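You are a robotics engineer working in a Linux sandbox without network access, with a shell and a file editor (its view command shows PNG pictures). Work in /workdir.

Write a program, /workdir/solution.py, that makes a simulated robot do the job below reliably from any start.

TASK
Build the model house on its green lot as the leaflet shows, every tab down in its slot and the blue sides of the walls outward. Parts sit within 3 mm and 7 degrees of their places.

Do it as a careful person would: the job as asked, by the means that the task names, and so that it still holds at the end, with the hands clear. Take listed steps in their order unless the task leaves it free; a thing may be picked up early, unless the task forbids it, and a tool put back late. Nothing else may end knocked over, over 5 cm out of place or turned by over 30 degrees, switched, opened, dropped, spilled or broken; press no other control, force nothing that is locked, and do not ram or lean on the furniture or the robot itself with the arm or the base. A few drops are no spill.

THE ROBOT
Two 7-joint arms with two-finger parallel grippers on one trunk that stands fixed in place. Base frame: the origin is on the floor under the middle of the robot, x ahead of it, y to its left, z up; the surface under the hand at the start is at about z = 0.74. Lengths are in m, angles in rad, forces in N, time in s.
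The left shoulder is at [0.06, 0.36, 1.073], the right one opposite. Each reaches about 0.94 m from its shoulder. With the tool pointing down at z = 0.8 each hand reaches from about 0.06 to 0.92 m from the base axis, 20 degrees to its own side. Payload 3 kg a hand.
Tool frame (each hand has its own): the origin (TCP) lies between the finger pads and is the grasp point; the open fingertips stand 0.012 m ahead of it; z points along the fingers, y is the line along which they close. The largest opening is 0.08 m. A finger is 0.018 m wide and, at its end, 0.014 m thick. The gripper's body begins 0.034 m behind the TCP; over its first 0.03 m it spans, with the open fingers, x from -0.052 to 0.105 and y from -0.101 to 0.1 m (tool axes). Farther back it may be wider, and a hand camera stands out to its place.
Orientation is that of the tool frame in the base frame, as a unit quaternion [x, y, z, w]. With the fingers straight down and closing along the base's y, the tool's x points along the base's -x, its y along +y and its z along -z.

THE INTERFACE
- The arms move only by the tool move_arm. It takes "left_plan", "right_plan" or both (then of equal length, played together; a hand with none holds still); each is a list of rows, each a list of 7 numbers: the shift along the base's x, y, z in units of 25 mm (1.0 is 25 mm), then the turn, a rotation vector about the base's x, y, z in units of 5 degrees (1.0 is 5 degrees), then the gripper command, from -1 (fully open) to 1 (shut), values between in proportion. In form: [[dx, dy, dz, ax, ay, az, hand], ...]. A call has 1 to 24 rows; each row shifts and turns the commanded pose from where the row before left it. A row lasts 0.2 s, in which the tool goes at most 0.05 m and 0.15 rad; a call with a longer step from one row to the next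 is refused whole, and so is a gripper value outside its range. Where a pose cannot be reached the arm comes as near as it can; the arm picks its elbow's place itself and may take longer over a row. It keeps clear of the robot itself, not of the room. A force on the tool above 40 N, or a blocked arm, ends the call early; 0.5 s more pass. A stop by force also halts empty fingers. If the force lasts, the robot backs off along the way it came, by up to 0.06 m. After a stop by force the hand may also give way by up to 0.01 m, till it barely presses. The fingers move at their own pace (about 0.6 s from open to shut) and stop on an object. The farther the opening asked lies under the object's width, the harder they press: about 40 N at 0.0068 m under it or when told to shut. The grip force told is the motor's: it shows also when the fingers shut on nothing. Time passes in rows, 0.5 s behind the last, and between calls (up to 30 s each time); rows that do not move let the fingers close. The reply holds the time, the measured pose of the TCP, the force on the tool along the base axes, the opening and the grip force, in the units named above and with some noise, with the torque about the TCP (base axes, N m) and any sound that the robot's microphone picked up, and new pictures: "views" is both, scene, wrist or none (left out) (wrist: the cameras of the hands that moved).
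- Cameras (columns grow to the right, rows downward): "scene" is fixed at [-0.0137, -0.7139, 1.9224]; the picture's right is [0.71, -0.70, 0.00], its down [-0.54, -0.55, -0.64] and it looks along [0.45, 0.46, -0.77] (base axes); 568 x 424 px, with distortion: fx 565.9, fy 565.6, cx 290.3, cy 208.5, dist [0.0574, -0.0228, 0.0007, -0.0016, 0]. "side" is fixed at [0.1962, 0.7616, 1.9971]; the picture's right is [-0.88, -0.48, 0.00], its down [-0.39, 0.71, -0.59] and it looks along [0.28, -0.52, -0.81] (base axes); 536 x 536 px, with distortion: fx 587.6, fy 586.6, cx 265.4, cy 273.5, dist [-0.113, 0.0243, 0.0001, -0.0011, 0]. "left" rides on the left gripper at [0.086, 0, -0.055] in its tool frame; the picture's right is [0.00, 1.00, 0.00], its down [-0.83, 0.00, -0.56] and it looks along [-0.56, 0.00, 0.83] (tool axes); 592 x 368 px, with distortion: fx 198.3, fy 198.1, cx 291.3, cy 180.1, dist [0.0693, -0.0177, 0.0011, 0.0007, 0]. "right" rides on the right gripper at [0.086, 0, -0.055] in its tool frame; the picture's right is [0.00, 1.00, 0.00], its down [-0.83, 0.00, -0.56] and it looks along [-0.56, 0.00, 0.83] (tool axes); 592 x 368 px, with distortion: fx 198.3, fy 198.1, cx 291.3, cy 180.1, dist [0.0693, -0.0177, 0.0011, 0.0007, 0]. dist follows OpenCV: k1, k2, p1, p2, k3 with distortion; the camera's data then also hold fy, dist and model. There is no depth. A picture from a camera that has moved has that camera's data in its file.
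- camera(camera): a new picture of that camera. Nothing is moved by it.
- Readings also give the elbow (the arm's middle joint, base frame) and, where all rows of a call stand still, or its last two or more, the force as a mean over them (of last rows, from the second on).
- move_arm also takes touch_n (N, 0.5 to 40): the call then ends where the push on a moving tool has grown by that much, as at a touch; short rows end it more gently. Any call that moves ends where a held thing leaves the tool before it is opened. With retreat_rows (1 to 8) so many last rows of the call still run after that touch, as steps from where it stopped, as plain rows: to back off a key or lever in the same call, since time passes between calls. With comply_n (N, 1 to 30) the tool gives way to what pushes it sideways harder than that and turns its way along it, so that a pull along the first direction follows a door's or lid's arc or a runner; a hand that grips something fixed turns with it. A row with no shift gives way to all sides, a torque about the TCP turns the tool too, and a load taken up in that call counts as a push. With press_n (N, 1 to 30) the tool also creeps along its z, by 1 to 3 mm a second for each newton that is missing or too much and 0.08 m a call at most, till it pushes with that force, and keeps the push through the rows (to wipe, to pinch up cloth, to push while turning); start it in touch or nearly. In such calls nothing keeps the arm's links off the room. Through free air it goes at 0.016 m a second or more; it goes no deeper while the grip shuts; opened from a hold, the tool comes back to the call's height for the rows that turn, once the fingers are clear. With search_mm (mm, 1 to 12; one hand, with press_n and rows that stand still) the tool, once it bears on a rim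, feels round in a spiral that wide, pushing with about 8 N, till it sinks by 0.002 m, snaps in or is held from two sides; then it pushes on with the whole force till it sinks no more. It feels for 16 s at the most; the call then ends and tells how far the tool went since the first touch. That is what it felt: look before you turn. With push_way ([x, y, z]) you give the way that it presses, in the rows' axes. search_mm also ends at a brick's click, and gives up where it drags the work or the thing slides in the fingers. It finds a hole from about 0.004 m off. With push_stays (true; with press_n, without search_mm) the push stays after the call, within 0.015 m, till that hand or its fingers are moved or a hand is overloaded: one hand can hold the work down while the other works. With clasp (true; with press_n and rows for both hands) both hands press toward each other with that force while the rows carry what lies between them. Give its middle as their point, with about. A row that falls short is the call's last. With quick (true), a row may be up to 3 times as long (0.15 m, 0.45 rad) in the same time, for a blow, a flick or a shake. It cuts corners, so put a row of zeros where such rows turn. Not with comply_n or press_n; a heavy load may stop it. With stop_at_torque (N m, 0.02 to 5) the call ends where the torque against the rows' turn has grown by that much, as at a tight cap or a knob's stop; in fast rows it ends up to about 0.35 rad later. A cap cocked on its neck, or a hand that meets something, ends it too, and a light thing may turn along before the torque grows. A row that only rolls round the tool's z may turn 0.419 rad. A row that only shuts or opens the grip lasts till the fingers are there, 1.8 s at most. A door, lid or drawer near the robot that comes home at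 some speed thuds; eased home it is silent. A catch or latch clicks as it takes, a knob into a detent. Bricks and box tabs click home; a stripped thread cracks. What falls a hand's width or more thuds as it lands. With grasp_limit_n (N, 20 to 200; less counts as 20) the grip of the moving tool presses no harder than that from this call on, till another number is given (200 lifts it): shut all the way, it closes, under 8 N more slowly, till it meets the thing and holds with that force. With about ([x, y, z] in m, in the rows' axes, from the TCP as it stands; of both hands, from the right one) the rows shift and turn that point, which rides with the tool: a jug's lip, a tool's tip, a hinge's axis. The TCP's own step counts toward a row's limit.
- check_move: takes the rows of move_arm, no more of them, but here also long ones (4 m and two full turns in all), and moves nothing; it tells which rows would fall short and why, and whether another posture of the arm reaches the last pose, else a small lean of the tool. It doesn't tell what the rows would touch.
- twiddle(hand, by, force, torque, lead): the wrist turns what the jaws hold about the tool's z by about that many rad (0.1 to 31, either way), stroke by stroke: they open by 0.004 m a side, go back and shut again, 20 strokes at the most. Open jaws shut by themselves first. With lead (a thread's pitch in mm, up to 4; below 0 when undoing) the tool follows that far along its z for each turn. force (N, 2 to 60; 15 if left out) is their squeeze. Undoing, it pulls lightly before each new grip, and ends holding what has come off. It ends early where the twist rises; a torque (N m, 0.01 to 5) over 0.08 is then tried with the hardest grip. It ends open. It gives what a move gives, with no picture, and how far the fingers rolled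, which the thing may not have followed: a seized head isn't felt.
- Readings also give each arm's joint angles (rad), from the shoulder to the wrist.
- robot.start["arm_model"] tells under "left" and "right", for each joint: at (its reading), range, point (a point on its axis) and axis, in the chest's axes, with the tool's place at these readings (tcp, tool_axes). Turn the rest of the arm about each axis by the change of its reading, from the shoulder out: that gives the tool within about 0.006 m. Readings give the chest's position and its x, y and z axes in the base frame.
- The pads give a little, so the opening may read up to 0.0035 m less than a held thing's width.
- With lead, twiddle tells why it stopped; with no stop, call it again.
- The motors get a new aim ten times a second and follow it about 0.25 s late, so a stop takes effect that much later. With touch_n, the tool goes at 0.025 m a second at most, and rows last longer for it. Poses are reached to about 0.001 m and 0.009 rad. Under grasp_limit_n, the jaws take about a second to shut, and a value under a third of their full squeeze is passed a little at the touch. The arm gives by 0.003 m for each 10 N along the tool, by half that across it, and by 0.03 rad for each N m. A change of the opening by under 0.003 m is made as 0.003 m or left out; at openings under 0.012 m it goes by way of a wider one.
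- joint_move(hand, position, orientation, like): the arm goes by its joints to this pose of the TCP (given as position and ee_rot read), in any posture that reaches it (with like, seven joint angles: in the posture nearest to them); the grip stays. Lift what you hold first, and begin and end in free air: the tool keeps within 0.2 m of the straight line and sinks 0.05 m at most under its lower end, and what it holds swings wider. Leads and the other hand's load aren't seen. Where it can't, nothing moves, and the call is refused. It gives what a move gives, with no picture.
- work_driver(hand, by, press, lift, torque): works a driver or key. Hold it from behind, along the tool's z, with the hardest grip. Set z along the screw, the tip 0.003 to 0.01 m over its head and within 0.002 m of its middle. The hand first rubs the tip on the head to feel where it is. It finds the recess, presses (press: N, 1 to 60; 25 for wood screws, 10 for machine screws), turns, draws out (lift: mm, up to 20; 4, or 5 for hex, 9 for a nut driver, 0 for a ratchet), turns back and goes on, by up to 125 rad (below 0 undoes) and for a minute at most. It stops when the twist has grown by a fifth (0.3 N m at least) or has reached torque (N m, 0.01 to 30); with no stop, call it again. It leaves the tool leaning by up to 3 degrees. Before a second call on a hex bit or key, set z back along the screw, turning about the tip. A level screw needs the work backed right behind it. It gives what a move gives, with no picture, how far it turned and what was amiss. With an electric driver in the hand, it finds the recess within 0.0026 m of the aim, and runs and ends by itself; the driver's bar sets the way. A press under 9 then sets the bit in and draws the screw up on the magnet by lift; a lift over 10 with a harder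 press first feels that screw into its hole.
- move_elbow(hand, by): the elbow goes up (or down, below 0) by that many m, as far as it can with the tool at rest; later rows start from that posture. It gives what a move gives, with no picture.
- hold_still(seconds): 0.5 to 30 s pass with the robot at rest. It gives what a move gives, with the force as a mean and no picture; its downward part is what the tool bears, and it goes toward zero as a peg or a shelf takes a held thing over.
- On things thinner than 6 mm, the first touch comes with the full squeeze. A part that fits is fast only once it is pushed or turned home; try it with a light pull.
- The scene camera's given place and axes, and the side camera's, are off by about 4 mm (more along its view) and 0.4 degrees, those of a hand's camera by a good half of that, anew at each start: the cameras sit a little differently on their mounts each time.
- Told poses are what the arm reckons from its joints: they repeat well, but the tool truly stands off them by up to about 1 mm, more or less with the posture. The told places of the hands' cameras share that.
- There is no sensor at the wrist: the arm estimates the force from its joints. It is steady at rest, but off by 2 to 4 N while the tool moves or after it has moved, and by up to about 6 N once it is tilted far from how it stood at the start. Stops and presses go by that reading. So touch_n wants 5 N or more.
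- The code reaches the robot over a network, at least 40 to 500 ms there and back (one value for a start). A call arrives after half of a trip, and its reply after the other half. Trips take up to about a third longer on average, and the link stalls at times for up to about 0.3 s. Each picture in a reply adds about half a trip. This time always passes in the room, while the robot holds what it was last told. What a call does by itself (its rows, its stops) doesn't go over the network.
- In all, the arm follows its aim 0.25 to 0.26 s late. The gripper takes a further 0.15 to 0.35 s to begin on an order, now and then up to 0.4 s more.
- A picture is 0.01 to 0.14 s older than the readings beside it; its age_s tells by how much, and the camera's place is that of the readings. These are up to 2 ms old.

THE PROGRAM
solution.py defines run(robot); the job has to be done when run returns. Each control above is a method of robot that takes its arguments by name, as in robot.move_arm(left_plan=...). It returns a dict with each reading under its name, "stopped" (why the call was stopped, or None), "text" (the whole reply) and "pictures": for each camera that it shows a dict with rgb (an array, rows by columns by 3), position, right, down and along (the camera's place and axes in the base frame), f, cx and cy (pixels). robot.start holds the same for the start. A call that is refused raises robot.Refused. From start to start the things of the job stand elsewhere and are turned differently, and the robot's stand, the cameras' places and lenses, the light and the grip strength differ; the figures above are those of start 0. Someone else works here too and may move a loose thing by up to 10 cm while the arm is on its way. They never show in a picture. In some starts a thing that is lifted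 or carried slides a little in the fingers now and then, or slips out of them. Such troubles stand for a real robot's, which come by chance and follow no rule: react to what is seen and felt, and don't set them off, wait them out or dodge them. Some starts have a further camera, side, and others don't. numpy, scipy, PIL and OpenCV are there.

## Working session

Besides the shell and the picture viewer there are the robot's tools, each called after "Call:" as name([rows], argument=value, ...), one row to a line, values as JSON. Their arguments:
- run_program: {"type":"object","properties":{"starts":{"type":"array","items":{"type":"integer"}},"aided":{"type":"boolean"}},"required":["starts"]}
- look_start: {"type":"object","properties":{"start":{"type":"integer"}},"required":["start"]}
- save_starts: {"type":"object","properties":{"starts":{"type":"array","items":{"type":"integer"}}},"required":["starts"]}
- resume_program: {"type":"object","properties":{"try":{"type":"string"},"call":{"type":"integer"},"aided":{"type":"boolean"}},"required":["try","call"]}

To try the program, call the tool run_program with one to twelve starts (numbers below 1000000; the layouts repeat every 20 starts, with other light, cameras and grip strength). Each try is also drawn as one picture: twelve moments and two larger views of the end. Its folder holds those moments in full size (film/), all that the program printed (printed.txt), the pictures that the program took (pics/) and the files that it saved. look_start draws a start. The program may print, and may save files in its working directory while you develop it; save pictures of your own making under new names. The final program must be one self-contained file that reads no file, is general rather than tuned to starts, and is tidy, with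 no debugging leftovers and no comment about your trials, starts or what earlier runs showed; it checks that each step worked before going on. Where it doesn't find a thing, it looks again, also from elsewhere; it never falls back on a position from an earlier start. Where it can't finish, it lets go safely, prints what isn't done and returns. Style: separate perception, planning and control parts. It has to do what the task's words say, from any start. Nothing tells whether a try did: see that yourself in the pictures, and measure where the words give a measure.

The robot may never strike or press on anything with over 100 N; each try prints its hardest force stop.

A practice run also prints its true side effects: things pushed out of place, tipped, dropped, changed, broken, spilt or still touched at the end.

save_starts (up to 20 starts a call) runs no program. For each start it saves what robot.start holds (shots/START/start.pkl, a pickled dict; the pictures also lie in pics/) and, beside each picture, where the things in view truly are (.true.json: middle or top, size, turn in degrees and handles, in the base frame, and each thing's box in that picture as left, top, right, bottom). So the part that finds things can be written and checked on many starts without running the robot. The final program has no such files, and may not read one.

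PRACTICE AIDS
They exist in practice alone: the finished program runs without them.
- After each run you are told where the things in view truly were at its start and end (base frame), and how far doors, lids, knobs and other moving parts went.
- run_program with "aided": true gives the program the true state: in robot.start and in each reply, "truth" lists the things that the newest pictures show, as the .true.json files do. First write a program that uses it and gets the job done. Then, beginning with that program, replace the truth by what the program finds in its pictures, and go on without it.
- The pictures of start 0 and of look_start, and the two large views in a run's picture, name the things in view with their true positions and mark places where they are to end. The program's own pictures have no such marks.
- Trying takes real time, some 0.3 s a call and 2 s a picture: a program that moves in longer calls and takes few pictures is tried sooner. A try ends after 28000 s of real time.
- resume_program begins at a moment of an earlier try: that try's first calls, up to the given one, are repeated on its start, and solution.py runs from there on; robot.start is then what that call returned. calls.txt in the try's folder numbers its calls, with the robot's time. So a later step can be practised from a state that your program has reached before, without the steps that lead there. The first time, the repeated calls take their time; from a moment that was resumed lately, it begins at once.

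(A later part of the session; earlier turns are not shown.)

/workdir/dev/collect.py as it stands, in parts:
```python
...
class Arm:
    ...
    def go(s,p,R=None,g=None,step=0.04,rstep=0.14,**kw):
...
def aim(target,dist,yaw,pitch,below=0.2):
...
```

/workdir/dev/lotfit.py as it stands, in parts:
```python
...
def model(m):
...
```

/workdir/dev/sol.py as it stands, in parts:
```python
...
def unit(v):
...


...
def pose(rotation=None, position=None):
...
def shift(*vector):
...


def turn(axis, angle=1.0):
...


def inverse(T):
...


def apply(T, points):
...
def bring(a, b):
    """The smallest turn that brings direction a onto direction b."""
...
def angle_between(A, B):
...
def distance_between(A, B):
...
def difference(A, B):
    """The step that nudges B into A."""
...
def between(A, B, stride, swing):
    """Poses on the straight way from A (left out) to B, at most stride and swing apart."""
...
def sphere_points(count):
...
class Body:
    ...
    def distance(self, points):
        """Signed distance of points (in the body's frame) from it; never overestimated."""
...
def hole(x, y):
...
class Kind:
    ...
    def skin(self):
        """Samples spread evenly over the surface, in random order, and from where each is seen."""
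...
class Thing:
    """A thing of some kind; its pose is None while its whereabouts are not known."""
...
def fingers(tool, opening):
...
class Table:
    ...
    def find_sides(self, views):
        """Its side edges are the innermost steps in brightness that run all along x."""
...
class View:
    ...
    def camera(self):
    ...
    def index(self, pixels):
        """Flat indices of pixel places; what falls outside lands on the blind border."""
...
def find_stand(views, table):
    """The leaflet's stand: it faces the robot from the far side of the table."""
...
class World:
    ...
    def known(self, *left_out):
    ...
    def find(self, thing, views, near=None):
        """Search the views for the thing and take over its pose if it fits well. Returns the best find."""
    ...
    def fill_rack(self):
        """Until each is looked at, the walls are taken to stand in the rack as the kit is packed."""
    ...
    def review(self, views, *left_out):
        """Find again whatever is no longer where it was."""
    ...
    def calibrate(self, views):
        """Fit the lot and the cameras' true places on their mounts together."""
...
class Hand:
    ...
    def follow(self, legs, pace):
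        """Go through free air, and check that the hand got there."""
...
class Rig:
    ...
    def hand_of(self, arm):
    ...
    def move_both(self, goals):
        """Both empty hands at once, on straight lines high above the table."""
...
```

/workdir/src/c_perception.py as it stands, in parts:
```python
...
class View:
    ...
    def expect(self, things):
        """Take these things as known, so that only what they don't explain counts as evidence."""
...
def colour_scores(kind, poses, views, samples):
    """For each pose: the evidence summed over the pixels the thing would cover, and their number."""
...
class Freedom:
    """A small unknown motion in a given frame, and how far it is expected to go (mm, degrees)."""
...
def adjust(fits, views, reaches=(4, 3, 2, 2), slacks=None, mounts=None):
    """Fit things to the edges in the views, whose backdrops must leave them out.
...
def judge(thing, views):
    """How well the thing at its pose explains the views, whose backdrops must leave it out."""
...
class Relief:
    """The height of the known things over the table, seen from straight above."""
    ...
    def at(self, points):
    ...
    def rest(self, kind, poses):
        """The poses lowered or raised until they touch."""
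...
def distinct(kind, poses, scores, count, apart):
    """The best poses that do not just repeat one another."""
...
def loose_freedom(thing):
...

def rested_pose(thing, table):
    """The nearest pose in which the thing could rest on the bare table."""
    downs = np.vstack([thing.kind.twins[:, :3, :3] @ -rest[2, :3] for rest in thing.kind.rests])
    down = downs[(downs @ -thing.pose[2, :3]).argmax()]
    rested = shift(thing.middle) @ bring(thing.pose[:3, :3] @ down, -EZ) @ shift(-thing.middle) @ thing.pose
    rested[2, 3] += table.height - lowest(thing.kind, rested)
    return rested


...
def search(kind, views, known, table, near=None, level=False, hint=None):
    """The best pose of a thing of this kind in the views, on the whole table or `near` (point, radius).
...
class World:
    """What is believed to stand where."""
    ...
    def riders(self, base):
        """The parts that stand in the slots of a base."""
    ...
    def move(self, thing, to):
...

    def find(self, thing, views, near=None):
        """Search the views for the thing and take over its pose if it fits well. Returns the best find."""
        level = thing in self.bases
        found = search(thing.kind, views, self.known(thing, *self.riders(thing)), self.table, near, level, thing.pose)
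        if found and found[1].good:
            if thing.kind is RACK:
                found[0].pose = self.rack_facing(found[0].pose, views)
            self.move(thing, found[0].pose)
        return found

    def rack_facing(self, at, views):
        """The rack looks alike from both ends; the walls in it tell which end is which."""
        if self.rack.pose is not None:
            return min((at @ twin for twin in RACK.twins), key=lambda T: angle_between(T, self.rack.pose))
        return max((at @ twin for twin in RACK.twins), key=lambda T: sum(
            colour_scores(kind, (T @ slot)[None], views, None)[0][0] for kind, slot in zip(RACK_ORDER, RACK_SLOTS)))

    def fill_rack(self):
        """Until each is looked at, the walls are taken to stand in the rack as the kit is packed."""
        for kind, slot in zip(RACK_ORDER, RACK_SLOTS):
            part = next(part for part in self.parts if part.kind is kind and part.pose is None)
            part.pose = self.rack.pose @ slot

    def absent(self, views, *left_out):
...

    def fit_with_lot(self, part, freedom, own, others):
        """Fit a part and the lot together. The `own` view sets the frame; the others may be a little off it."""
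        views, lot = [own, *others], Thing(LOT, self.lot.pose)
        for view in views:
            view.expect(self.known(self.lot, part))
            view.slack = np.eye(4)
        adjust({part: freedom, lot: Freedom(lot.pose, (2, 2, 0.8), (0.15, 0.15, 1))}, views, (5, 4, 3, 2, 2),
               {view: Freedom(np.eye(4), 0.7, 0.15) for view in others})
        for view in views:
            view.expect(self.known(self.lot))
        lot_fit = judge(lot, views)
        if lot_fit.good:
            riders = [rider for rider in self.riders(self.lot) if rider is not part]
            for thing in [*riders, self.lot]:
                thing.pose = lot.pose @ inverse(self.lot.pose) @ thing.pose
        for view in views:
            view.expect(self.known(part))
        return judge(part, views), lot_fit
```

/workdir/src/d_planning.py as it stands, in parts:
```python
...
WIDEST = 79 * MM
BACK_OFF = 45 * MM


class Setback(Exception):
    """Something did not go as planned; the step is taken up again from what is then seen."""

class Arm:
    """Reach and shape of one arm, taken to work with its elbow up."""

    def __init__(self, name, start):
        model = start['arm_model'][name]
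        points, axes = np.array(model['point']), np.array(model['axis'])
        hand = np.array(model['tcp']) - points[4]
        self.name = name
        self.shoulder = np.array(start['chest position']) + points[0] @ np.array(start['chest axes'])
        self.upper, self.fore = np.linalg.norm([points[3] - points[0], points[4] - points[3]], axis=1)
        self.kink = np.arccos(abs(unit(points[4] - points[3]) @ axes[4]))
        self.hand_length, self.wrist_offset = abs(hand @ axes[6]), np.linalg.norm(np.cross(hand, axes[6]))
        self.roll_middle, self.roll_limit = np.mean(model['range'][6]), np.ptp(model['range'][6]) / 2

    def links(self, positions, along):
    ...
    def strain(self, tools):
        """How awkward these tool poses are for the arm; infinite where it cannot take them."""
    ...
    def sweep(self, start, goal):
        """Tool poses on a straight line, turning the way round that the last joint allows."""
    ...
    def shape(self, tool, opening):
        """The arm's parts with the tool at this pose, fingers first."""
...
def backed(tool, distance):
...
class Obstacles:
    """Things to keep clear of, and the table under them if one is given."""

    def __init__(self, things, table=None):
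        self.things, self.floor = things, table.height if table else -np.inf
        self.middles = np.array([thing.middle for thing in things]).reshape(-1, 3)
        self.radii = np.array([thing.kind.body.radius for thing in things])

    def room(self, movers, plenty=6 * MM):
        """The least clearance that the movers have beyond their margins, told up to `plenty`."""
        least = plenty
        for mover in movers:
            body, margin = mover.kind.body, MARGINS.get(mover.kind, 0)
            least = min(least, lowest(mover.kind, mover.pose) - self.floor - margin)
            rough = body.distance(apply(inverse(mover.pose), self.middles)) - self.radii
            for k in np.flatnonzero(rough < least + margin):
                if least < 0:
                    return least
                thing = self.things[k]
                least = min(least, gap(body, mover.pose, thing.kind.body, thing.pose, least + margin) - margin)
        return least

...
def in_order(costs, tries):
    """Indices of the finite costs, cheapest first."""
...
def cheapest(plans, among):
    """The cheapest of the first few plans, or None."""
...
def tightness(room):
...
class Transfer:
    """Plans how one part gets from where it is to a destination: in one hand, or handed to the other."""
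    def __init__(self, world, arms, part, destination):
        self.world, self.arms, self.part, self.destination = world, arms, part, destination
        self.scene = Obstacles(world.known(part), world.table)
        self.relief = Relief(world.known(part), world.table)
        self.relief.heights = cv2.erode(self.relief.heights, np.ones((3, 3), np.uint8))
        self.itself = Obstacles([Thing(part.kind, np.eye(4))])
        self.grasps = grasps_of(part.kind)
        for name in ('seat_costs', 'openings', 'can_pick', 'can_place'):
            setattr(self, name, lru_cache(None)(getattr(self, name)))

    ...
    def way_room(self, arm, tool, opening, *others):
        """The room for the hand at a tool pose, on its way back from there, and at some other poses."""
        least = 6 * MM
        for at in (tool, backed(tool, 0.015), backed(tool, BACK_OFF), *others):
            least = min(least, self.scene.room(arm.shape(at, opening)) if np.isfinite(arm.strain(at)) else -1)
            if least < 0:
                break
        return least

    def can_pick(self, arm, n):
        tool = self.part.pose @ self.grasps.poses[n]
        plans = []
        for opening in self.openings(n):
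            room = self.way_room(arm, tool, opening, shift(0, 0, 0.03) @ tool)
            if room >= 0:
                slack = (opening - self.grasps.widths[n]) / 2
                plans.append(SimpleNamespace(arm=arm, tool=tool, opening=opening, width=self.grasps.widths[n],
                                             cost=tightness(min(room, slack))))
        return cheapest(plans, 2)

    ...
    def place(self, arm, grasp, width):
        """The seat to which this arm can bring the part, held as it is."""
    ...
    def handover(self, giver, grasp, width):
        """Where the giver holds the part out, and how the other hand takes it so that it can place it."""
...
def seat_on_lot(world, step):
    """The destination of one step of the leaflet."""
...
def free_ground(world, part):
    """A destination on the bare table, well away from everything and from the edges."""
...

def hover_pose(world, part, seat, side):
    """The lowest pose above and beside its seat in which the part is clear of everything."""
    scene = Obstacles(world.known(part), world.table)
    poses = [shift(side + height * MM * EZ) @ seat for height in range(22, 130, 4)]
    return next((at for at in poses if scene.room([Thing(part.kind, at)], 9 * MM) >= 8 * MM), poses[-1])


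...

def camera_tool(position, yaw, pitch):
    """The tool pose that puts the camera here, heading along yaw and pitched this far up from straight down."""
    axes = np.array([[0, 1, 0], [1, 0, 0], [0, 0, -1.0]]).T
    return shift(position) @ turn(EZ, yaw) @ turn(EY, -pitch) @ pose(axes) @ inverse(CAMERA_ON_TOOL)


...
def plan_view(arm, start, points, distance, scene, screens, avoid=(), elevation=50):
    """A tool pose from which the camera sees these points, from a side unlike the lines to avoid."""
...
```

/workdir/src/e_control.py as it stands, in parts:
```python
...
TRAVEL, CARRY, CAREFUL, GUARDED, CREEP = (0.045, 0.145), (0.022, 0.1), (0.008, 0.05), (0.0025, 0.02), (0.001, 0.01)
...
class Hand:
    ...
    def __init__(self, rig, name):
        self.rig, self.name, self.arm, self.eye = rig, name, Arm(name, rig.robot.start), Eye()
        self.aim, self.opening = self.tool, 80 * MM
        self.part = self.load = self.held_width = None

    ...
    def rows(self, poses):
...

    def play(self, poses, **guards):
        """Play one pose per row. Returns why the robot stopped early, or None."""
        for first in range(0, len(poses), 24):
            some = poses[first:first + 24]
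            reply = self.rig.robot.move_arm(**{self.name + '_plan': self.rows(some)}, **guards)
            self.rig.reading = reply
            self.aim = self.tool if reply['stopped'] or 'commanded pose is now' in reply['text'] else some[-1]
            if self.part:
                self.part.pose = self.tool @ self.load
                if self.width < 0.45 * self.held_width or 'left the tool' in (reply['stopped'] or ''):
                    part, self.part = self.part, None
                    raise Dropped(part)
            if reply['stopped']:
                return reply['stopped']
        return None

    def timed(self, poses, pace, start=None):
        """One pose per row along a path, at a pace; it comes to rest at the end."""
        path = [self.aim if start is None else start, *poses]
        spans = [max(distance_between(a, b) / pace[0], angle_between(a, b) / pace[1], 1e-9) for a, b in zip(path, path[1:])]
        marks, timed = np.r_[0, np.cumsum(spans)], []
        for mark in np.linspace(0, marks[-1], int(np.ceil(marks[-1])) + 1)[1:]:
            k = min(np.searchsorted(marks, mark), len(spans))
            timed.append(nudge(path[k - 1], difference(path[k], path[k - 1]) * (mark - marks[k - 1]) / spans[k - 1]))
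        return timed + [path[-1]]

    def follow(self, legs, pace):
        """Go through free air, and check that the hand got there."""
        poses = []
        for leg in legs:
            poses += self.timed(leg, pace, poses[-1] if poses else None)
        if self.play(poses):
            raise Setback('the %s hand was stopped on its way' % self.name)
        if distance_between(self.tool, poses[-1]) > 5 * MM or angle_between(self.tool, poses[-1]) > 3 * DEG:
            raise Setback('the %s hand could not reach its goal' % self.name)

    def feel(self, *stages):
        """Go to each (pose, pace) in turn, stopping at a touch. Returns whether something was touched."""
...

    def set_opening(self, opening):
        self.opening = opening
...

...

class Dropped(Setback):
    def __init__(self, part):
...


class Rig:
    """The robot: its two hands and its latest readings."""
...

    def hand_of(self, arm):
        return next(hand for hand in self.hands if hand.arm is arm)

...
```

```bash
cd /workdir && python - <<'EOF'
import re
p='src/d_planning.py'; s=open(p).read()
s=s.replace("""        self.roll_middle, self.roll_limit = np.mean(model['range'][6]), np.ptp(model['range'][6]) / 2
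""","""        self.roll_middle = -np.mean(model['range'][6]) * (axes[6] @ model['tool_axes'][2])
        self.roll_limit = np.ptp(model['range'][6]) / 2
        self.side = np.sign(self.shoulder[1])
        self.parking = shift(0.36, 0.5 * self.side, 1.1) @ turn(EY, np.pi)
        self.parked = self.shape(self.parking, WIDEST)
""")
s=s.replace('''    """Things to keep clear of, and the table under them if one is given."""

    def __init__(self, things, table=None):
        self.things, self.floor = things, table.height if table else -np.inf
        self.middles = np.array([thing.middle for thing in things]).reshape(-1, 3)
        self.radii = np.array([thing.kind.body.radius for thing in things])
''','''    """Things to keep clear of, the table under them if one is given, and an arm to give a wider berth."""

    def __init__(self, things, table=None, arm=()):
        self.things, self.floor = [*things, *arm], table.height if table else -np.inf
        self.berths = np.repeat([0, ARM_BERTH], [len(things), len(arm)])
        self.middles = np.array([thing.middle for thing in self.things]).reshape(-1, 3)
        self.radii = np.array([thing.kind.body.radius for thing in self.things])
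''')
s=s.replace('''            rough = body.distance(apply(inverse(mover.pose), self.middles)) - self.radii
            for k in np.flatnonzero(rough < least + margin):
                if least < 0:
                    return least
                thing = self.things[k]
                least = min(least, gap(body, mover.pose, thing.kind.body, thing.pose, least + margin) - margin)
''','''            rough = body.distance(apply(inverse(mover.pose), self.middles)) - self.radii - self.berths
            for k in np.flatnonzero(rough < least + margin):
                if least < enough:
                    return least
                thing, spare = self.things[k], margin + self.berths[k]
                least = min(least, gap(body, mover.pose, thing.kind.body, thing.pose, max(least + spare, 0)) - spare)
''')
s=s.replace('''    def room(self, movers, plenty=6 * MM):
        """The least clearance that the movers have beyond their margins, told up to `plenty`."""
''','''    def room(self, movers, plenty=6 * MM, enough=0):
        """The least clearance that the movers have beyond their margins, told between `enough` and `plenty`."""
''')
s=s.replace("BACK_OFF = 45 * MM\n","BACK_OFF = 45 * MM\nARM_BERTH = 12 * MM\n")
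s=s.replace('''        self.scene = Obstacles(world.known(part), world.table)
        self.relief''','''        self.scene = Obstacles(world.known(part), world.table)
        self.scenes = {arm: Obstacles(world.known(part), world.table, other.parked) for arm, other in zip(arms, arms[::-1])}
        self.relief''')
s=s.replace("least = min(least, self.scene.room(arm.shape(at, opening))","least = min(least, self.scenes[arm].room(arm.shape(at, opening))")
old=s[s.index("def hover_pose"):s.index("def camera_tool")]
new='''def nearest_twin(kind, seat, at):
    """Of the poses that are as good as this seat, the one nearest to a given pose."""
    if len(kind.twins) > 2:
        return pose(bring(at[:3, 2], seat[:3, 2])[:3, :3] @ at[:3, :3], seat[:3, 3])
    return min(seat @ kind.twins, key=lambda twin: angle_between(twin, at))


def misfit(part, seat):
    """How far a part is from its seat: aside, above it at its highest, and turned."""
    seat = nearest_twin(part.kind, seat, part.pose)
    offsets = apply(part.pose, part.kind.body.corners) - apply(seat, part.kind.body.corners)
    return SimpleNamespace(aside=np.linalg.norm((part.pose - seat)[:2, 3]), rise=(part.pose - seat)[2, 3],
                           worst=np.linalg.norm(offsets, axis=1).max(), turned=angle_between(part.pose, seat))


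def hover_height(world, part, seat, side):
    """The least height above and beside its seat at which the part is clear of everything."""
    scene, heights = Obstacles(world.known(part), world.table), np.arange(22, 130, 4) * MM
    return next((height for height in heights
                 if scene.room([Thing(part.kind, shift(side) @ seat @ shift(0, 0, height))], 9 * MM) >= 8 * MM), heights[-1])


def burdens(world, part):
    """The other parts that would be carried along or upset if this one were lifted."""
    return [other for other in world.known(part) if other in world.parts and any(
        gap(part.kind.body, shift(0, 0, lift) @ part.pose, other.kind.body, other.pose) < -1.5 * MM
        for lift in (0.006, 0.012, 0.025, 0.04))]


def plan_press(world, arms, part):
    """A tool pose in which the shut fingertips rest on top of a part."""
    corners = apply(part.pose, part.kind.body.corners)
    top = corners[part.kind.body.corners[:, 2] > part.kind.body.high[2] - 1 * MM].mean(0)
    tools = shift(top + 12 * MM * EZ) @ turn(EY, np.pi) @ np.array(ANY_TURN)
    costs = np.array([arm.strain(tools) for arm in arms])

    def plans():
        for a, k in in_order(costs, 48):
            scene = Obstacles(world.known(part), world.table, arms[1 - a].parked)
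            room = min(scene.room(arms[a].shape(backed(tools[k], back), 0)) for back in (-8 * MM, 0.02))
            if room >= 0:
                yield SimpleNamespace(arm=arms[a], tool=tools[k], cost=costs[a, k] + tightness(room))

    return cheapest(plans(), 10)


def plan_route(arm, start, goal, opening, load, scene):
    """Legs of tool poses (back, up, across, down, in) on the lowest way that is clear, or None.

    load is the part in the hand, posed in the tool's frame.
    """
    def clear(tools, wanted):
        for tool in tools:
            movers = arm.shape(tool, opening) + ([Thing(load.kind, tool @ load.pose)] if load else [])
            if scene.room(movers, wanted + 1 * MM, wanted) < wanted:
                return False
        return True

    def spurs(end):
        """For each height, the legs by which the tool can get up there from this end."""
        slack = min(scene.room(arm.shape(end, opening), 0, -1), 0) - 2 * MM
        for back in (0,) if load else (0, 0.05, 0.1):
            foot = backed(end, back)
            if np.isfinite(arm.strain(foot)) or not back:
                yield foot, slack

    far = np.linalg.norm((goal - start)[:2, 3]) > 0.05
    bottom = max(min(start[2, 3], goal[2, 3]), scene.floor + (0.12 if far and not load else 0))
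    for wanted in (0.012, 0.004) if load else (0.022, 0.006):
        for (first, slack_out), (last, slack_in) in itertools.product(spurs(start), spurs(goal)):
            for height in np.arange(bottom, scene.floor + 0.42, 0.02):
                up, over = [shift(0, 0, max(0, height - end[2, 3])) @ end for end in (first, last)]
                across = arm.sweep(up, over)
                if np.isfinite(arm.strain(across[len(across) // 4:])).all() and clear([up, over, *across[::-1]], wanted):
                    out, down = [[between(a, b, 0.015, 1) for a, b in zip(stops, stops[1:]) if distance_between(a, b) > 1e-6]
                                 for stops in ((start, first, up), (over, last, goal))]
                    if clear(sum(out, []), slack_out) and clear(sum(down, []), slack_in):
                        return [*out, list(across), *down]
                    break
    return None


'''
s=s.replace(old,new)
open(p,'w').write(s)
EOF
cat > src/f_job.py <<'EOF'


# =============================================================================================
# The job
# =============================================================================================

SURVEY_SPOTS = [(0.36, 0.17), (0.6, 0.17), (0.6, 0.46), (0.36, 0.46)]
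ENTRY_HEIGHT = TAB_DEPTH + 3 * MM
OVERSHOOT = 1.5 * MM
ATTEMPTS = 10


class Scout:
    """Gets the hands about, and keeps the world up to date with what their cameras see."""

    def __init__(self, rig, world):
        self.rig, self.world = rig, world

    def travel(self, hand, goal, close=False):
        """Take a hand to a pose on a clear way; `close` lets it come right up to the other hand."""
        things, other = self.world.known(hand.part), self.rig.other(hand).shape
        scene = Obstacles(things + other, self.world.table) if close else Obstacles(things, self.world.table, other)
        load = hand.part and Thing(hand.part.kind, hand.load)
        legs = plan_route(hand.arm, hand.aim, goal, hand.width, load, scene)
        if legs is None:
            raise Setback('the %s hand has no clear way' % hand.name)
        hand.follow(legs, CARRY if load else TRAVEL)

    def park(self, hand):
        if not hand.part and np.abs(difference(hand.aim, hand.arm.parking)).max() > 0.03:
            self.travel(hand, hand.arm.parking, close=True)

    def go_alone(self, hand, goal):
        self.park(self.rig.other(hand))
        self.travel(hand, goal)

    def picture(self, hand):
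        return self.rig.picture(hand, self.world.table)

    def look_at(self, points, distance, earlier=(), subject=None, hands=None, elevation=50):
        """A view of these points, from another side than the earlier views."""
        world, plans = self.world, []
        avoid = [unit(points.mean(0) - view.camera[:3, 3]) for view in earlier]
        for hand in hands or self.rig.hands:
            scene = Obstacles(world.known(), world.table, self.rig.other(hand).arm.parked)
            plans.append(plan_view(hand.arm, hand.aim, points, distance, scene, Obstacles(world.known(subject)), avoid,
                                   elevation))
        plan = cheapest(plans, 2)
        if not plan:
            raise Setback('no camera can get a view')
        hand = self.rig.hand_of(plan.arm)
        self.go_alone(hand, plan.tool)
        hand.ready(WIDEST)
        return self.picture(hand)

    def sweep_table(self, pitch=28 * DEG, yaw=0.0):
        views = []
        for hand in self.rig.hands:
            hand.opening = WIDEST
        for x, y in SURVEY_SPOTS:
            self.rig.move_both([camera_tool((x, y * hand.arm.side, 1.1), yaw * hand.arm.side, pitch)
                                for hand in self.rig.hands])
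            views += [self.picture(hand) for hand in self.rig.hands]
        return views

    def survey(self):
        """Find everything, and calibrate both cameras on the lot."""
        world, views = self.world, self.sweep_table()
        world.table.find_sides(views)
        world.stand.pose = find_stand(views, world.table)
        for base in world.bases:
            if not world.find(base, views).good:
                self.hunt(base)
        world.calibrate(views)
        world.fill_rack()
        loose = sorted((part for part in world.parts if part.pose is None), key=lambda part: -part.kind.skin.area)
        for part in loose:
            world.find(part, views)
        for part in loose:
            if part.pose is None:
                self.hunt(part, views)
        for hand in self.rig.hands:
            near = []
            for _ in range(3):
                near.append(self.look_at(outline_points(world.lot), 0.22, near, world.lot, [hand], 55))
            views += near
        world.calibrate(views)

    def examine(self, thing, spot, distance=0.2, radius=0.15):
        """Look at a spot from several sides till the thing is found there for sure."""
        world, views = self.world, []
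        for count in (2, 3, 4):
            while len(views) < count:
                points = outline_points(thing) if thing.pose is not None else spot + 0.03 * sphere_points(20)
                views.append(self.look_at(points, distance, views, thing))
            world.review(views, thing)
            found = world.find(thing, views, (spot, radius))
            if found.good and found.off_centre(spot) < 0.06:
                return True
            if found.good or count == 3:
                spot = found.middle if found.middle is not None else spot
        return found.good

    def hunt(self, thing, views=()):
        """Search the whole table for a thing, and look closer at the likeliest place."""
        thing.pose = None
        for pitch, yaw in ((28, 0), (40, 35), (20, -35)):
            if not views:
                for hand in self.rig.hands:
                    self.park(hand)
                views = self.sweep_table(pitch * DEG, yaw * DEG)
                self.world.review(views, thing)
            found, views = self.world.find(thing, views), ()
            if found.middle is not None and self.examine(thing, found.middle, 0.24):
                return
            thing.pose = None
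        raise Lost('the %s is not to be found' % thing.kind.name)

    def locate(self, thing):
        """Make sure where a thing is."""
        if thing.pose is not None:
            found = self.examine(thing, thing.middle)
        else:
            found = self.examine(thing, np.r_[thing.last_seen[:2], self.world.table.height + 0.02], 0.3, 0.3)
        if not found:
            self.hunt(thing)
EOF
echo
```

```text
(no output)
```

```bash
cd /workdir && python - <<'EOF'
p='src/c_perception.py'; s=open(p).read()
old=s[s.index("    def find(self, thing, views, near=None):"):s.index("    def rack_facing")]
new='''    def find(self, thing, views, near=None):
        """Search the views for the thing, and take over the best pose if it fits well.

        Returns whether it does, and where the best pose lies (None if nothing looks like the thing).
        """
        level = thing in self.bases
        found = search(thing.kind, views, self.known(thing, *self.riders(thing)), self.table, near, level, thing.pose)
        if found is None:
            return False, None
        best, fit = found
        if fit.good:
            self.move(thing, self.rack_facing(best.pose, views) if thing is self.rack else best.pose)
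        return fit.good, best.middle

'''
s=s.replace(old,new)
open(p,'w').write(s)

p='src/d_planning.py'; s=open(p).read()
s=s.replace('''class Arm:
    """Reach''','''class Impasse(Exception):
    """The job cannot be taken any further."""


class Arm:
    """Reach''')
s=s.replace('''plans.append(SimpleNamespace(arm=arm, tool=tool, opening=opening, width=self.grasps.widths[n],
                                             cost=tightness(min(room, slack))))''','''plans.append(SimpleNamespace(arm=arm, grasp=self.grasps.poses[n], width=self.grasps.widths[n],
                                             opening=opening, cost=tightness(min(room, slack))))''')
open(p,'w').write(s)

p='src/e_control.py'; s=open(p).read()
s=s.replace("self.part = self.load = self.held_width = None","self.part = self.grasp = self.part_width = self.held_width = None")
old=s[s.index("    def play(self, poses"):s.index("    def timed(")]
new='''    def play(self, poses, **guards):
        """Play one pose per row. Returns why the robot stopped early, or None."""
        for first in range(0, len(poses), 24):
            some = poses[first:first + 24]
            reply = self.rig.robot.move_arm(**{self.name + '_plan': self.rows(some)}, **guards)
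            self.rig.reading = reply
            strayed = reply['stopped'] or 'press_n' in guards or 'commanded pose is now' in reply['text']
            self.aim = self.tool if strayed else some[-1]
            if self.part:
                self.part.pose = self.tool @ inverse(self.grasp)
                if self.width < 0.45 * self.held_width or 'left the tool' in (reply['stopped'] or ''):
                    part, self.part = self.part, None
                    raise Dropped(part)
            if reply['stopped']:
                return reply['stopped']
        return None

'''
s=s.replace(old,new)
old=s[s.index("    def set_opening("):s.index("class Dropped")]
new='''    def grope(self, way, force, breadth):
        """Push along a way while feeling round for the hole."""
        self.play([self.aim] * 2, press_n=force, search_mm=breadth / MM, push_way=way.tolist())

    def set_opening(self, opening):
        if abs(opening - self.opening) > 2 * MM:
            self.opening = opening
            self.play([self.aim])

    def take(self, part, grasp, width):
        """Close on a part, and check by the opening that it is between the fingers."""
        self.set_opening(0)
        if not max(width - 5 * MM, 1 * MM) < self.width < width + 4 * MM:
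            raise Setback('the fingers did not close on the ' + part.kind.name)
        self.part, self.grasp, self.part_width, self.held_width = part, grasp, width, self.width

    def let_go(self, opening):
        """Open, and draw back along the fingers."""
        self.part = None
        self.set_opening(opening)
        self.follow([[backed(self.aim, 12 * MM)]], CAREFUL)
        self.follow([[backed(self.aim, BACK_OFF - 12 * MM)]], CARRY)


'''
s=s.replace(old,new)
s=s.replace('''    def hand_of(self, arm):''','''    def holder(self, part):
        return next((hand for hand in self.hands if hand.part is part), None)

    def hand_of(self, arm):''')
open(p,'w').write(s)
EOF
cat > src/f_job.py <<'EOF'


# =============================================================================================
# The job
# =============================================================================================

SURVEY_SPOTS = [(0.36, 0.17), (0.6, 0.17), (0.6, 0.46), (0.36, 0.46)]
ENTRY_HEIGHT = TAB_DEPTH + 3 * MM
OVERSHOOT = 1.5 * MM
ATTEMPTS = 12


def landmarks(kind, at):
    """A few points spread over a thing, for a camera to aim at."""
    return apply(at, kind.skin.point[:40].astype(float))


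class Scout:
    """Gets the hands about, and keeps the world up to date with what their cameras see."""

    def __init__(self, rig, world):
        self.rig, self.world = rig, world

    def travel(self, hand, goal, opening=None, close=False):
        """Take a hand to a pose on a clear way; `close` lets it come right up to the other hand."""
        things, other, table = self.world.known(hand.part), self.rig.other(hand).shape, self.world.table
        scene = Obstacles(things + other, table) if close else Obstacles(things, table, other)
        load = hand.part and Thing(hand.part.kind, inverse(hand.grasp))
        legs = plan_route(hand.arm, hand.aim, goal, hand.width, opening or hand.width, load, scene)
        if legs is None:
            raise Setback('the %s hand has no clear way' % hand.name)
        if opening and abs(opening - hand.opening) > 2 * MM:
            hand.follow(legs.up, TRAVEL)
            hand.opening, legs.up = opening, []
        hand.follow(legs.up + legs.onward, CARRY if load else TRAVEL)

    def park(self, hand):
        if not hand.part and np.abs(difference(hand.aim, hand.arm.parking)).max() > 0.03:
            self.travel(hand, hand.arm.parking, close=True)

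    def go_alone(self, hand, goal, opening=None):
        self.park(self.rig.other(hand))
        self.travel(hand, goal, opening)

    def picture(self, hand):
        return self.rig.picture(hand, self.world.table)

    def look_at(self, points, distance, earlier, subject, hands=None):
        """A view of these points, from another side than the earlier views."""
        world, plans = self.world, []
        avoid = [unit(points.mean(0) - view.camera[:3, 3]) for view in earlier]
        for hand in hands or [hand for hand in self.rig.hands if not hand.part]:
            other = self.rig.other(hand)
            scene = Obstacles(world.known(), world.table, other.shape if other.part else other.arm.parked)
            plans.append(plan_view(hand.arm, hand.aim, points, distance, scene, Obstacles(world.known(subject)), avoid))
        plan = cheapest(plans, 2)
        if not plan:
            raise Setback('no camera can get a view')
        hand = self.rig.hand_of(plan.arm)
        self.go_alone(hand, plan.tool, WIDEST)
        return self.picture(hand)

    def post_observer(self, worker, points, stops):
        """Bring the other hand to where it sees these points from the side, clear of the worker's next stops."""
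        world, hand = self.world, self.rig.other(worker)
        working = [piece for stop in stops for piece in worker.arm.shape(stop, WIDEST)]
        line = unit(points.mean(0) - (worker.aim @ CAMERA_ON_TOOL)[:3, 3])
        plan = plan_view(hand.arm, hand.aim, points, 0.17, Obstacles(world.known(), world.table, worker.shape + working),
                         Obstacles(world.known(worker.part) + worker.shape), [line, line * (-1, -1, 1)], 36)
        if not plan:
            return []
        self.travel(hand, plan.tool, WIDEST)
        return [hand]

    def sweep_table(self, pitch, yaw):
        views = []
        for hand in self.rig.hands:
            if hand.aim[2, 3] < self.world.table.height + 0.24:
                self.park(hand)
            hand.set_opening(WIDEST)
        for x, y in SURVEY_SPOTS:
            self.rig.move_both([camera_tool((x, y * hand.arm.side, 1.1), yaw * hand.arm.side * DEG, pitch * DEG)
                                for hand in self.rig.hands])
            views += [self.picture(hand) for hand in self.rig.hands]
        return views

    def survey(self):
        """Find everything, and calibrate both cameras on the lot."""
        world, views = self.world, self.sweep_table(28, 0)
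        world.table.find_sides(views)
        world.stand.pose = find_stand(views, world.table)
        self.find_all(world.bases, views)
        world.calibrate(views)
        world.fill_rack()
        self.find_all(sorted((part for part in world.parts if part.kind not in RACK_ORDER),
                             key=lambda part: -part.kind.skin.area), views)
        for hand in self.rig.hands:
            near = []
            for _ in range(3):
                near.append(self.look_at(landmarks(LOT, world.lot.pose), 0.22, near, world.lot, [hand]))
            world.review(near)
            views += near
        world.calibrate(views)

    def find_all(self, things, views):
        for thing in things:
            self.world.find(thing, views)
        for thing in things:
            if thing.pose is None:
                self.hunt(thing, views)

    def examine(self, thing, spot, distance, radius):
        """Look at a spot from several sides till the thing is found there. Returns the views, or None."""
        views = []
        for count in (2, 3, 5):
            points = spot + 0.03 * sphere_points(20) if thing.pose is None else landmarks(thing.kind, thing.pose)
            while len(views) < count:
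                views.append(self.look_at(points, distance, views, thing))
            self.world.review(views, thing)
            sure, likeliest = self.world.find(thing, views, (spot, radius))
            if sure and (np.linalg.norm(likeliest - spot) < 0.04 and distance < 0.25 or count > 2):
                return views
            if likeliest is not None and (sure or count > 2):
                spot, distance, thing.pose = likeliest, 0.2, thing.pose if sure else None
        return None

    def hunt(self, thing, views=None):
        """Search the whole table for a thing, and look closer at the likeliest place."""
        for pitch, yaw in ((28, 0), (42, 35), (15, -35)):
            thing.pose = None
            if not views:
                views = self.sweep_table(pitch, yaw)
                self.world.review(views)
            likeliest = self.world.find(thing, views)[1]
            if likeliest is not None and (views := self.examine(thing, likeliest, 0.24, 0.15)):
                return views
            views = None
        thing.pose = None
        raise Impasse('the %s is not to be found' % thing.kind.name)

    def locate(self, thing, distance=0.2, radius=0.15):
        """Make sure where a thing is. Returns the views that show it."""
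        return thing.pose is not None and self.examine(thing, thing.middle, distance, radius) or self.hunt(thing)


class Builder:
    """Works through the leaflet, looking before each move and checking after it."""

    def __init__(self, robot):
        self.rig, self.world = Rig(robot), World()
        self.scout, self.arms = Scout(self.rig, self.world), [hand.arm for hand in self.rig.hands]
        self.steps = dict(zip(self.world.parts, LEAFLET_STEPS))
        self.placed = []

    def build(self):
        self.persist(self.scout.survey)
        for part in self.steps:
            self.persist(self.install, part)
            self.placed.append(part)

    def persist(self, action, *arguments):
        """Try an action again and again, putting things straight after each setback."""
        setback = None
        for _ in range(ATTEMPTS):
            try:
                if setback:
                    self.recover(setback)
                return action(*arguments)
            except Setback as latest:
                setback = latest
                print('setback:', setback)
        raise Impasse(setback)

    def recover(self, setback):
        """Free the hands, and look for what was dropped."""
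        for hand in self.rig.hands:
            if not hand.part and hand.opening == 0:
                hand.let_go(min(hand.width + 12 * MM, WIDEST))
        if isinstance(setback, Dropped):
            part = setback.part
            part.pose = Relief(self.world.known(part), self.world.table).rest(part.kind, part.pose[None])[0]
            self.scout.locate(part, 0.3, 0.3)

    def seat(self, part):
        return self.world.lot.pose @ self.steps[part][1]

    def is_seated(self, part):
        off = misfit(part, self.seat(part))
        return off.aside < 2 * MM and off.rise < 1.2 * MM and off.turned < 3.5 * DEG

    def is_started(self, part):
        off = misfit(part, self.seat(part))
        return off.aside < 2.5 * MM and off.rise < 6.5 * MM and off.turned < 12 * DEG

    def install(self, part):
        """Bring one part to its seat, from whatever state it is in."""
        if not self.rig.holder(part):
            views = self.scout.locate(part)
            if self.is_started(part) and self.check(part, views):
                return
            self.fetch(part, seat_on_lot(self.world, self.steps[part]))
        observers = self.insert(*self.arrange(part, seat_on_lot(self.world, self.steps[part])))
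        if not self.check(part, [self.scout.picture(hand) for hand in observers]):
            raise Setback('the %s is not seated' % part.kind.name)

    def check(self, part, views):
        """Whether the part is seated; one that has only started into its slot is pressed home first."""
        for last in (False, False, True):
            fit, _ = self.world.fit_with_lot(part, loose_freedom(part), views[0], views[1:])
            if not fit.good or not self.is_started(part):
                return False
            if self.is_seated(part) or last:
                return self.is_seated(part)
            self.press(part)
            views = self.scout.locate(part)

    def press(self, part):
        plan = plan_press(self.world, self.arms, part)
        if not plan:
            raise Setback('there is no room to press the ' + part.kind.name)
        hand, rise = self.rig.hand_of(plan.arm), max(misfit(part, self.seat(part)).rise, 0)
        self.scout.go_alone(hand, backed(plan.tool, 0.02), 1 * MM)
        hand.feel((backed(plan.tool, 3 * MM), GUARDED), (backed(plan.tool, -rise - 4 * MM), CREEP))
        hand.follow([[backed(plan.tool, BACK_OFF)]], CAREFUL)
        part.pose = nearest_twin(part.kind, self.seat(part), part.pose)

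    def fetch(self, part, destination):
        """Pick a part up, after clearing away whatever lies on it or bars the way to it."""
        world = self.world
        for burden in burdens(world, part):
            if burden not in self.placed:
                self.set_aside(burden)
                self.scout.locate(part)
        pick = (Transfer(world, self.arms, part, destination).pick()
                or Transfer(world, self.arms, part, free_ground(world, part)).pick())
        if not pick:
            loose = [other for other in world.known(part) if other in world.parts and other not in self.placed]
            nearest = min(loose, key=lambda other: gap(part.kind.body, part.pose, other.kind.body, other.pose, 0.12),
                          default=None)
            if nearest and gap(part.kind.body, part.pose, nearest.kind.body, nearest.pose, 0.12) < 0.12:
                self.set_aside(nearest)
            raise Setback('there is no room to take the ' + part.kind.name)
        self.pick_up(part, pick)

    def set_aside(self, part):
        self.scout.locate(part)
        pick = Transfer(self.world, self.arms, part, free_ground(self.world, part)).pick()
        if not pick:
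            raise Setback('the %s cannot be moved out of the way' % part.kind.name)
        self.pick_up(part, pick)
        self.put_down(part)
        self.scout.locate(part)

    def pick_up(self, part, pick):
        hand, world = self.rig.hand_of(pick.arm), self.world
        self.scout.go_alone(hand, backed(part.pose @ pick.grasp, BACK_OFF), pick.opening)
        view = self.scout.picture(hand)
        if not world.confirm(part, view):
            raise Setback('the %s is no longer where it was' % part.kind.name)
        self.close_in(hand, part, pick)
        if hand.feel((shift(0, 0, 14 * MM) @ hand.aim, GUARDED)):
            hand.feel((shift(0, 0, -1 * MM) @ hand.aim, CREEP))
            hand.let_go(pick.opening)
            raise Setback('the %s does not come free' % part.kind.name)

    def close_in(self, hand, part, plan):
        tool = part.pose @ plan.grasp
        if hand.feel((backed(tool, 0.032), CAREFUL), (backed(tool, 3 * MM), GUARDED), (tool, CREEP)):
            if distance_between(hand.tool, tool) > 2 * MM:
                hand.follow([[backed(tool, BACK_OFF)]], CAREFUL)
                raise Setback('the fingers met something on their way to the ' + part.kind.name)
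        hand.take(part, plan.grasp, plan.width)

    def arrange(self, part, destination):
        """The hand that will place the held part, and how; it is handed over or laid down first if need be."""
        transfer = Transfer(self.world, self.arms, part, destination)
        for last in (False, True):
            hand = self.rig.holder(part)
            place = transfer.place(hand.arm, hand.grasp, hand.part_width)
            if place:
                return hand, place
            passing = not last and transfer.handover(hand.arm, hand.grasp, hand.part_width)
            if not passing:
                break
            self.hand_over(hand, passing)
        self.put_down(part)
        raise Setback('the %s has to be taken anew' % part.kind.name)

    def hand_over(self, giver, passing):
        taker, part = self.rig.other(giver), giver.part
        self.scout.go_alone(giver, passing.giver_tool)
        self.scout.travel(taker, backed(part.pose @ passing.grasp, BACK_OFF), passing.opening, close=True)
        expected = part.pose
        if not self.world.fit_in_hand(part, giver.tool, [self.scout.picture(hand) for hand in (taker, giver)]):
            part.pose = expected
        giver.grasp = inverse(part.pose) @ giver.tool
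        if distance_between(part.pose, expected) > 5 * MM:
            raise Setback('the %s has shifted in the fingers' % part.kind.name)
        self.close_in(taker, part, passing)
        giver.let_go(passing.release)
        self.scout.park(giver)

    def put_down(self, part):
        hand = self.rig.holder(part)
        place = Transfer(self.world, self.arms, part, free_ground(self.world, part)).place(
            hand.arm, hand.grasp, hand.part_width)
        if not place:
            raise Setback('there is nowhere to put the %s down' % part.kind.name)
        tool = place.seat @ hand.grasp
        self.scout.go_alone(hand, shift(0, 0, 0.025) @ tool)
        hand.feel((shift(0, 0, 8 * MM) @ tool, GUARDED), (shift(0, 0, -OVERSHOOT) @ tool, CREEP))
        hand.let_go(place.opening)

    def insert(self, hand, place):
        """Put the held part into its slot and let go. Returns the hands whose cameras see it."""
        world, part, grasp = self.world, hand.part, hand.grasp
        side = seat_on_lot(world, self.steps[part]).side
        on_lot, height = inverse(world.lot.pose) @ place.seat, hover_height(world, part, place.seat, side)

        def seat():
            return nearest_twin(part.kind, world.lot.pose @ on_lot, part.pose)

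        def tool(rise, aside=0.0):
            return shift(aside * side) @ seat() @ shift(0, 0, rise) @ hand.grasp

        self.scout.go_alone(hand, shift(side) @ place.seat @ shift(0, 0, height) @ grasp)
        points = np.vstack([landmarks(part.kind, part.pose)[::2], apply(place.seat, 0.02 * sphere_points(20) * (1, 1, 0))])
        watchers = [hand, *self.scout.post_observer(hand, points, [tool(0), backed(tool(0), BACK_OFF)])]
        for _ in range(3):
            self.sight(watchers)
            if distance_between(seat(), place.seat) > 8 * MM or distance_between(hand.grasp, grasp) > 4 * MM:
                raise Setback('the %s or the lot has shifted' % part.kind.name)
            if np.abs(difference(tool(height, 1), hand.aim) / np.repeat([3 * MM, 2 * DEG], 3)).max() < 1:
                break
            hand.feel((tool(height, 1), GUARDED))
        entry = ENTRY_HEIGHT if side.any() or height < 25 * MM else height - 4 * MM
        hand.feel((tool(height - 2 * MM, 1), GUARDED), (tool(entry, 1), GUARDED), (tool(entry), GUARDED),
                  (tool(-OVERSHOOT), CREEP))
        if (hand.tool - tool(0))[2, 3] > 1.2 * MM and distance_between(hand.tool, tool((hand.tool - tool(0))[2, 3])) < 2 * MM:
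            hand.grope(-seat()[:3, 2], 10, 3 * MM)
        if (hand.tool - tool(0))[2, 3] > 5 * MM:
            hand.feel((shift(0, 0, height - (hand.tool - tool(0))[2, 3]) @ hand.aim, GUARDED))
            raise Setback('the %s does not go in' % part.kind.name)
        hand.let_go(place.opening)
        return watchers

    def sight(self, watchers):
        """Measure how the first hand holds its part, and where the lot is."""
        hand, world = watchers[0], self.world
        views = [self.scout.picture(watcher) for watcher in watchers]
        world.review(views, hand.part)
        if not world.fit_in_hand(hand.part, hand.tool, views, with_lot=True):
            raise Setback('the %s cannot be made out in the fingers' % hand.part.kind.name)
        hand.grasp = inverse(hand.part.pose) @ hand.tool

    def withdraw(self):
        """Lay down whatever is still held, and take both hands away."""
        for hand in self.rig.hands:
            if hand.part:
                self.put_down(hand.part)
        for hand in sorted(self.rig.hands, key=lambda hand: -hand.aim[2, 3]):
            self.scout.park(hand)


def run(robot):
    builder = Builder(robot)
    for stage in (builder.build, lambda: builder.persist(builder.withdraw)):
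        try:
            stage()
        except (Impasse, robot.Refused) as reason:
            print('stopped:', reason)
    missing = [part.kind.name for part in builder.steps if part not in builder.placed]
    print('not done: ' + ', '.join(missing) if missing else 'the house is built')
EOF
python - <<'EOF'
p='/workdir/src/d_planning.py'; s=open(p).read()
old=s[s.index("def plan_route"):s.index("def camera_tool")]
new='''def plan_route(arm, start, goal, opening, new_opening, load, scene):
    """Legs of tool poses on the lowest way that is clear (back and up; onward across, down and in), or None.

    The fingers change their opening once the hand is up. load is the held part, posed in the tool's frame.
    """
    def room(tool, width, wanted):
        movers = arm.shape(tool, width) + ([Thing(load.kind, tool @ load.pose)] if load else [])
        return scene.room(movers, max(wanted, 0) + 1 * MM, wanted)

    def clear(tools, width, wanted):
        return all(room(tool, width, wanted) >= wanted for tool in tools)

    def legs(*stops):
        return [between(a, b, 0.015, 1) for a, b in zip(stops, stops[1:]) if distance_between(a, b) > 1e-6]

    feet = [[backed(end, back) for back in (0, 0.05, 0.1) if not back or not load and np.isfinite(arm.strain(backed(end, back)))]
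            for end in (start, goal)]
    slacks = [min(room(end, width, -1), 0) - 2 * MM for end, width in ((start, opening), (goal, new_opening))]
    far = np.linalg.norm((goal - start)[:2, 3]) > 0.05
    bottom = max(min(start[2, 3], goal[2, 3]), scene.floor + (0.12 if far and not load else 0))
    for wanted in (0.012, 0.004) if load else (0.022, 0.006):
        for first, last in itertools.product(*feet):
            for height in np.arange(bottom, scene.floor + 0.42, 0.02):
                up, over = [shift(0, 0, max(0, height - end[2, 3])) @ end for end in (first, last)]
                across = list(arm.sweep(up, over))
                if (np.isfinite(arm.strain(np.array(across[len(across) // 4:]))).all()
                        and clear([up, *across[::-1]], max(opening, new_opening), wanted)):
                    out, down = legs(start, first, up), legs(over, last, goal)
                    if clear(sum(out, []), opening, slacks[0]) and clear(sum(down, []), new_opening, slacks[1]):
                        return SimpleNamespace(up=out, onward=[across, *down])
                    break
    return None


'''
s=s.replace(old,new); open(p,'w').write(s)

p='/workdir/src/c_perception.py'; s=open(p).read()
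s=s.replace('''    def fit_with_lot(self, part, freedom, own, others):
        """Fit a part and the lot together. The `own` view sets the frame; the others may be a little off it."""
        views, lot = [own, *others], Thing(LOT, self.lot.pose)
''','''    def confirm(self, part, view):
        """Whether a close view shows everything as it is believed to be; it trims the part's pose."""
        view.expect(self.known(part))
        trimmed = Thing(part.kind, part.pose)
        adjust({trimmed: Freedom(shift(part.middle), (1.2, 1.2, 0.5), (0.7, 0.7, 1.5))}, [view], (5, 4, 3, 2))
        if not judge(trimmed, [view]).good:
            return False
        part.pose = trimmed.pose
        return True

    def fit_in_hand(self, part, tool, views, with_lot=False):
        """Fit a held part, which can only have slid and turned between the pads. Returns whether it fits well."""
        believed, rng, best = part.pose, np.random.default_rng(0), None
        for view in views:
            view.expect(self.known(part))
        slid = np.array([tool @ shift(x * MM, 0, z * MM) @ turn(EY, angle * DEG) @ inverse(tool) @ believed
                         for x, z, angle in rng.normal(size=(600, 3)) * rng.choice([2, 5, 12], (600, 1))])
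        for guess in (believed, *distinct(part.kind, slid, colour_scores(part.kind, slid, views, 500)[0], 3, 3 * MM)):
            trial = Thing(part.kind, guess)
            adjust({trial: held_freedom(tool)}, views, (5, 4, 3, 2), {view: view_freedom() for view in views[1:]})
            fit = judge(trial, views)
            if best is None or fit.score > 1.1 * best[1].score:
                best = trial, fit
            for view in views:
                view.slack = np.eye(4)
        if not best[1].good:
            return False
        part.pose = best[0].pose
        return not with_lot or self.fit_with_lot(part, held_freedom(tool), views[0], views[1:])[1].good

    def fit_with_lot(self, part, freedom, own, others):
        """Fit a part and the lot together. The `own` view sets the frame; the others may be a little off it."""
        views, lot = [own, *others], Thing(LOT, self.lot.pose)
''')
s=s.replace("{view: Freedom(np.eye(4), 0.7, 0.15) for view in others})","{view: view_freedom() for view in others})")
s=s.replace('''def rested_pose(''','''def held_freedom(tool):
    return Freedom(tool, (2, 0.25, 2), (0.5, 3, 0.5))


def view_freedom():
    return Freedom(np.eye(4), 0.7, 0.15)


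def rested_pose(''')
s=s.replace('''        for kind, slot in zip(RACK_ORDER, RACK_SLOTS):
            part = next(part for part in self.parts if part.kind is kind and part.pose is None)
            part.pose = self.rack.pose @ slot
''','''        waiting = list(self.parts)
        for kind, slot in zip(RACK_ORDER, RACK_SLOTS):
            waiting.pop([part.kind for part in waiting].index(kind)).pose = self.rack.pose @ slot
''')
open(p,'w').write(s)
p='/workdir/src/e_control.py'; s=open(p).read()
s=s.replace('''        poses = []
        for leg in legs:
            poses += self.timed(leg, pace, poses[-1] if poses else None)
        if self.play(poses):''','''        poses = []
        for leg in legs:
            poses += self.timed(leg, pace, poses[-1] if poses else None)
        if not poses:
            return
        if self.play(poses):''')
open(p,'w').write(s)
EOF
cat shots/0/pics/*scene*.true.json 2>/dev/null | head -c 1500; ls shots/0 shots/0/pics
```

```text
{"time_s": 0.0, "things": [{"name": "model lot", "centre": [0.566, 0.073, 0.751], "size": [0.304, 0.214, 0.022], "yaw": 12.0, "tilt": 0, "foot_top_z": [0.74, 0.761], "box": [197, 185, 287, 272]}, {"name": "notched hall wall", "centre": [0.737, 0.303, 0.778], "size": [0.167, 0.006, 0.06], "yaw": 21.0, "tilt": 0, "foot_top_z": [0.748, 0.808], "box": [221, 108, 241, 132]}, {"name": "cross wall", "centre": [0.724, 0.335, 0.778], "size": [0.097, 0.006, 0.06], "yaw": 21.0, "tilt": 0, "foot_top_z": [0.748, 0.808], "box": [208, 112, 227, 138]}, {"name": "cross wall", "centre": [0.712, 0.366, 0.778], "size": [0.097, 0.006, 0.06], "yaw": 21.0, "tilt": 0, "foot_top_z": [0.748, 0.808], "box": [197, 109, 217, 141]}, {"name": "window wall", "centre": [0.7, 0.398, 0.779], "size": [0.167, 0.006, 0.063], "yaw": 21.0, "tilt":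 0, "foot_top_z": [0.748, 0.811], "box": [181, 98, 212, 146]}, {"name": "door wall", "centre": [0.687, 0.43, 0.779], "size": [0.167, 0.006, 0.063], "yaw": 21.0, "tilt": 0, "foot_top_z": [0.748, 0.811], "box": [170, 100, 203, 143]}, {"name": "gable wall", "centre": [0.675, 0.461, 0.793], "size": [0.11, 0.006, 0.09], "yaw": 21.0, "tilt": 0, "foot_top_z": [0.748, 0.838], "box": [166, 97, 188, 134]}, {"name": "gable wall", "centre": [0.663, 0.493, 0.793], "size": [0.11, 0.006, 0.09], "yaw": 21.0, "tilt": 0, "foot_top_z": [0.748, 0.838], "box": [155, 95, 177, 131]}, {"name": "picket fence", "centre": [0.65, 0.525, 0.764], "size": [0.1, 0.005, 0.032], "yaw": 21.0, "tilt": 0, "foshots/0:
pics
start.pkl

shots/0/pics:
000_left.json
000_left.png
000_left.true.json
000_right.json
000_right.png
000_right.true.json
000_scene.json
000_scene.png
000_scene.true.json
000_side.json
000_side.png
000_side.true.json
```

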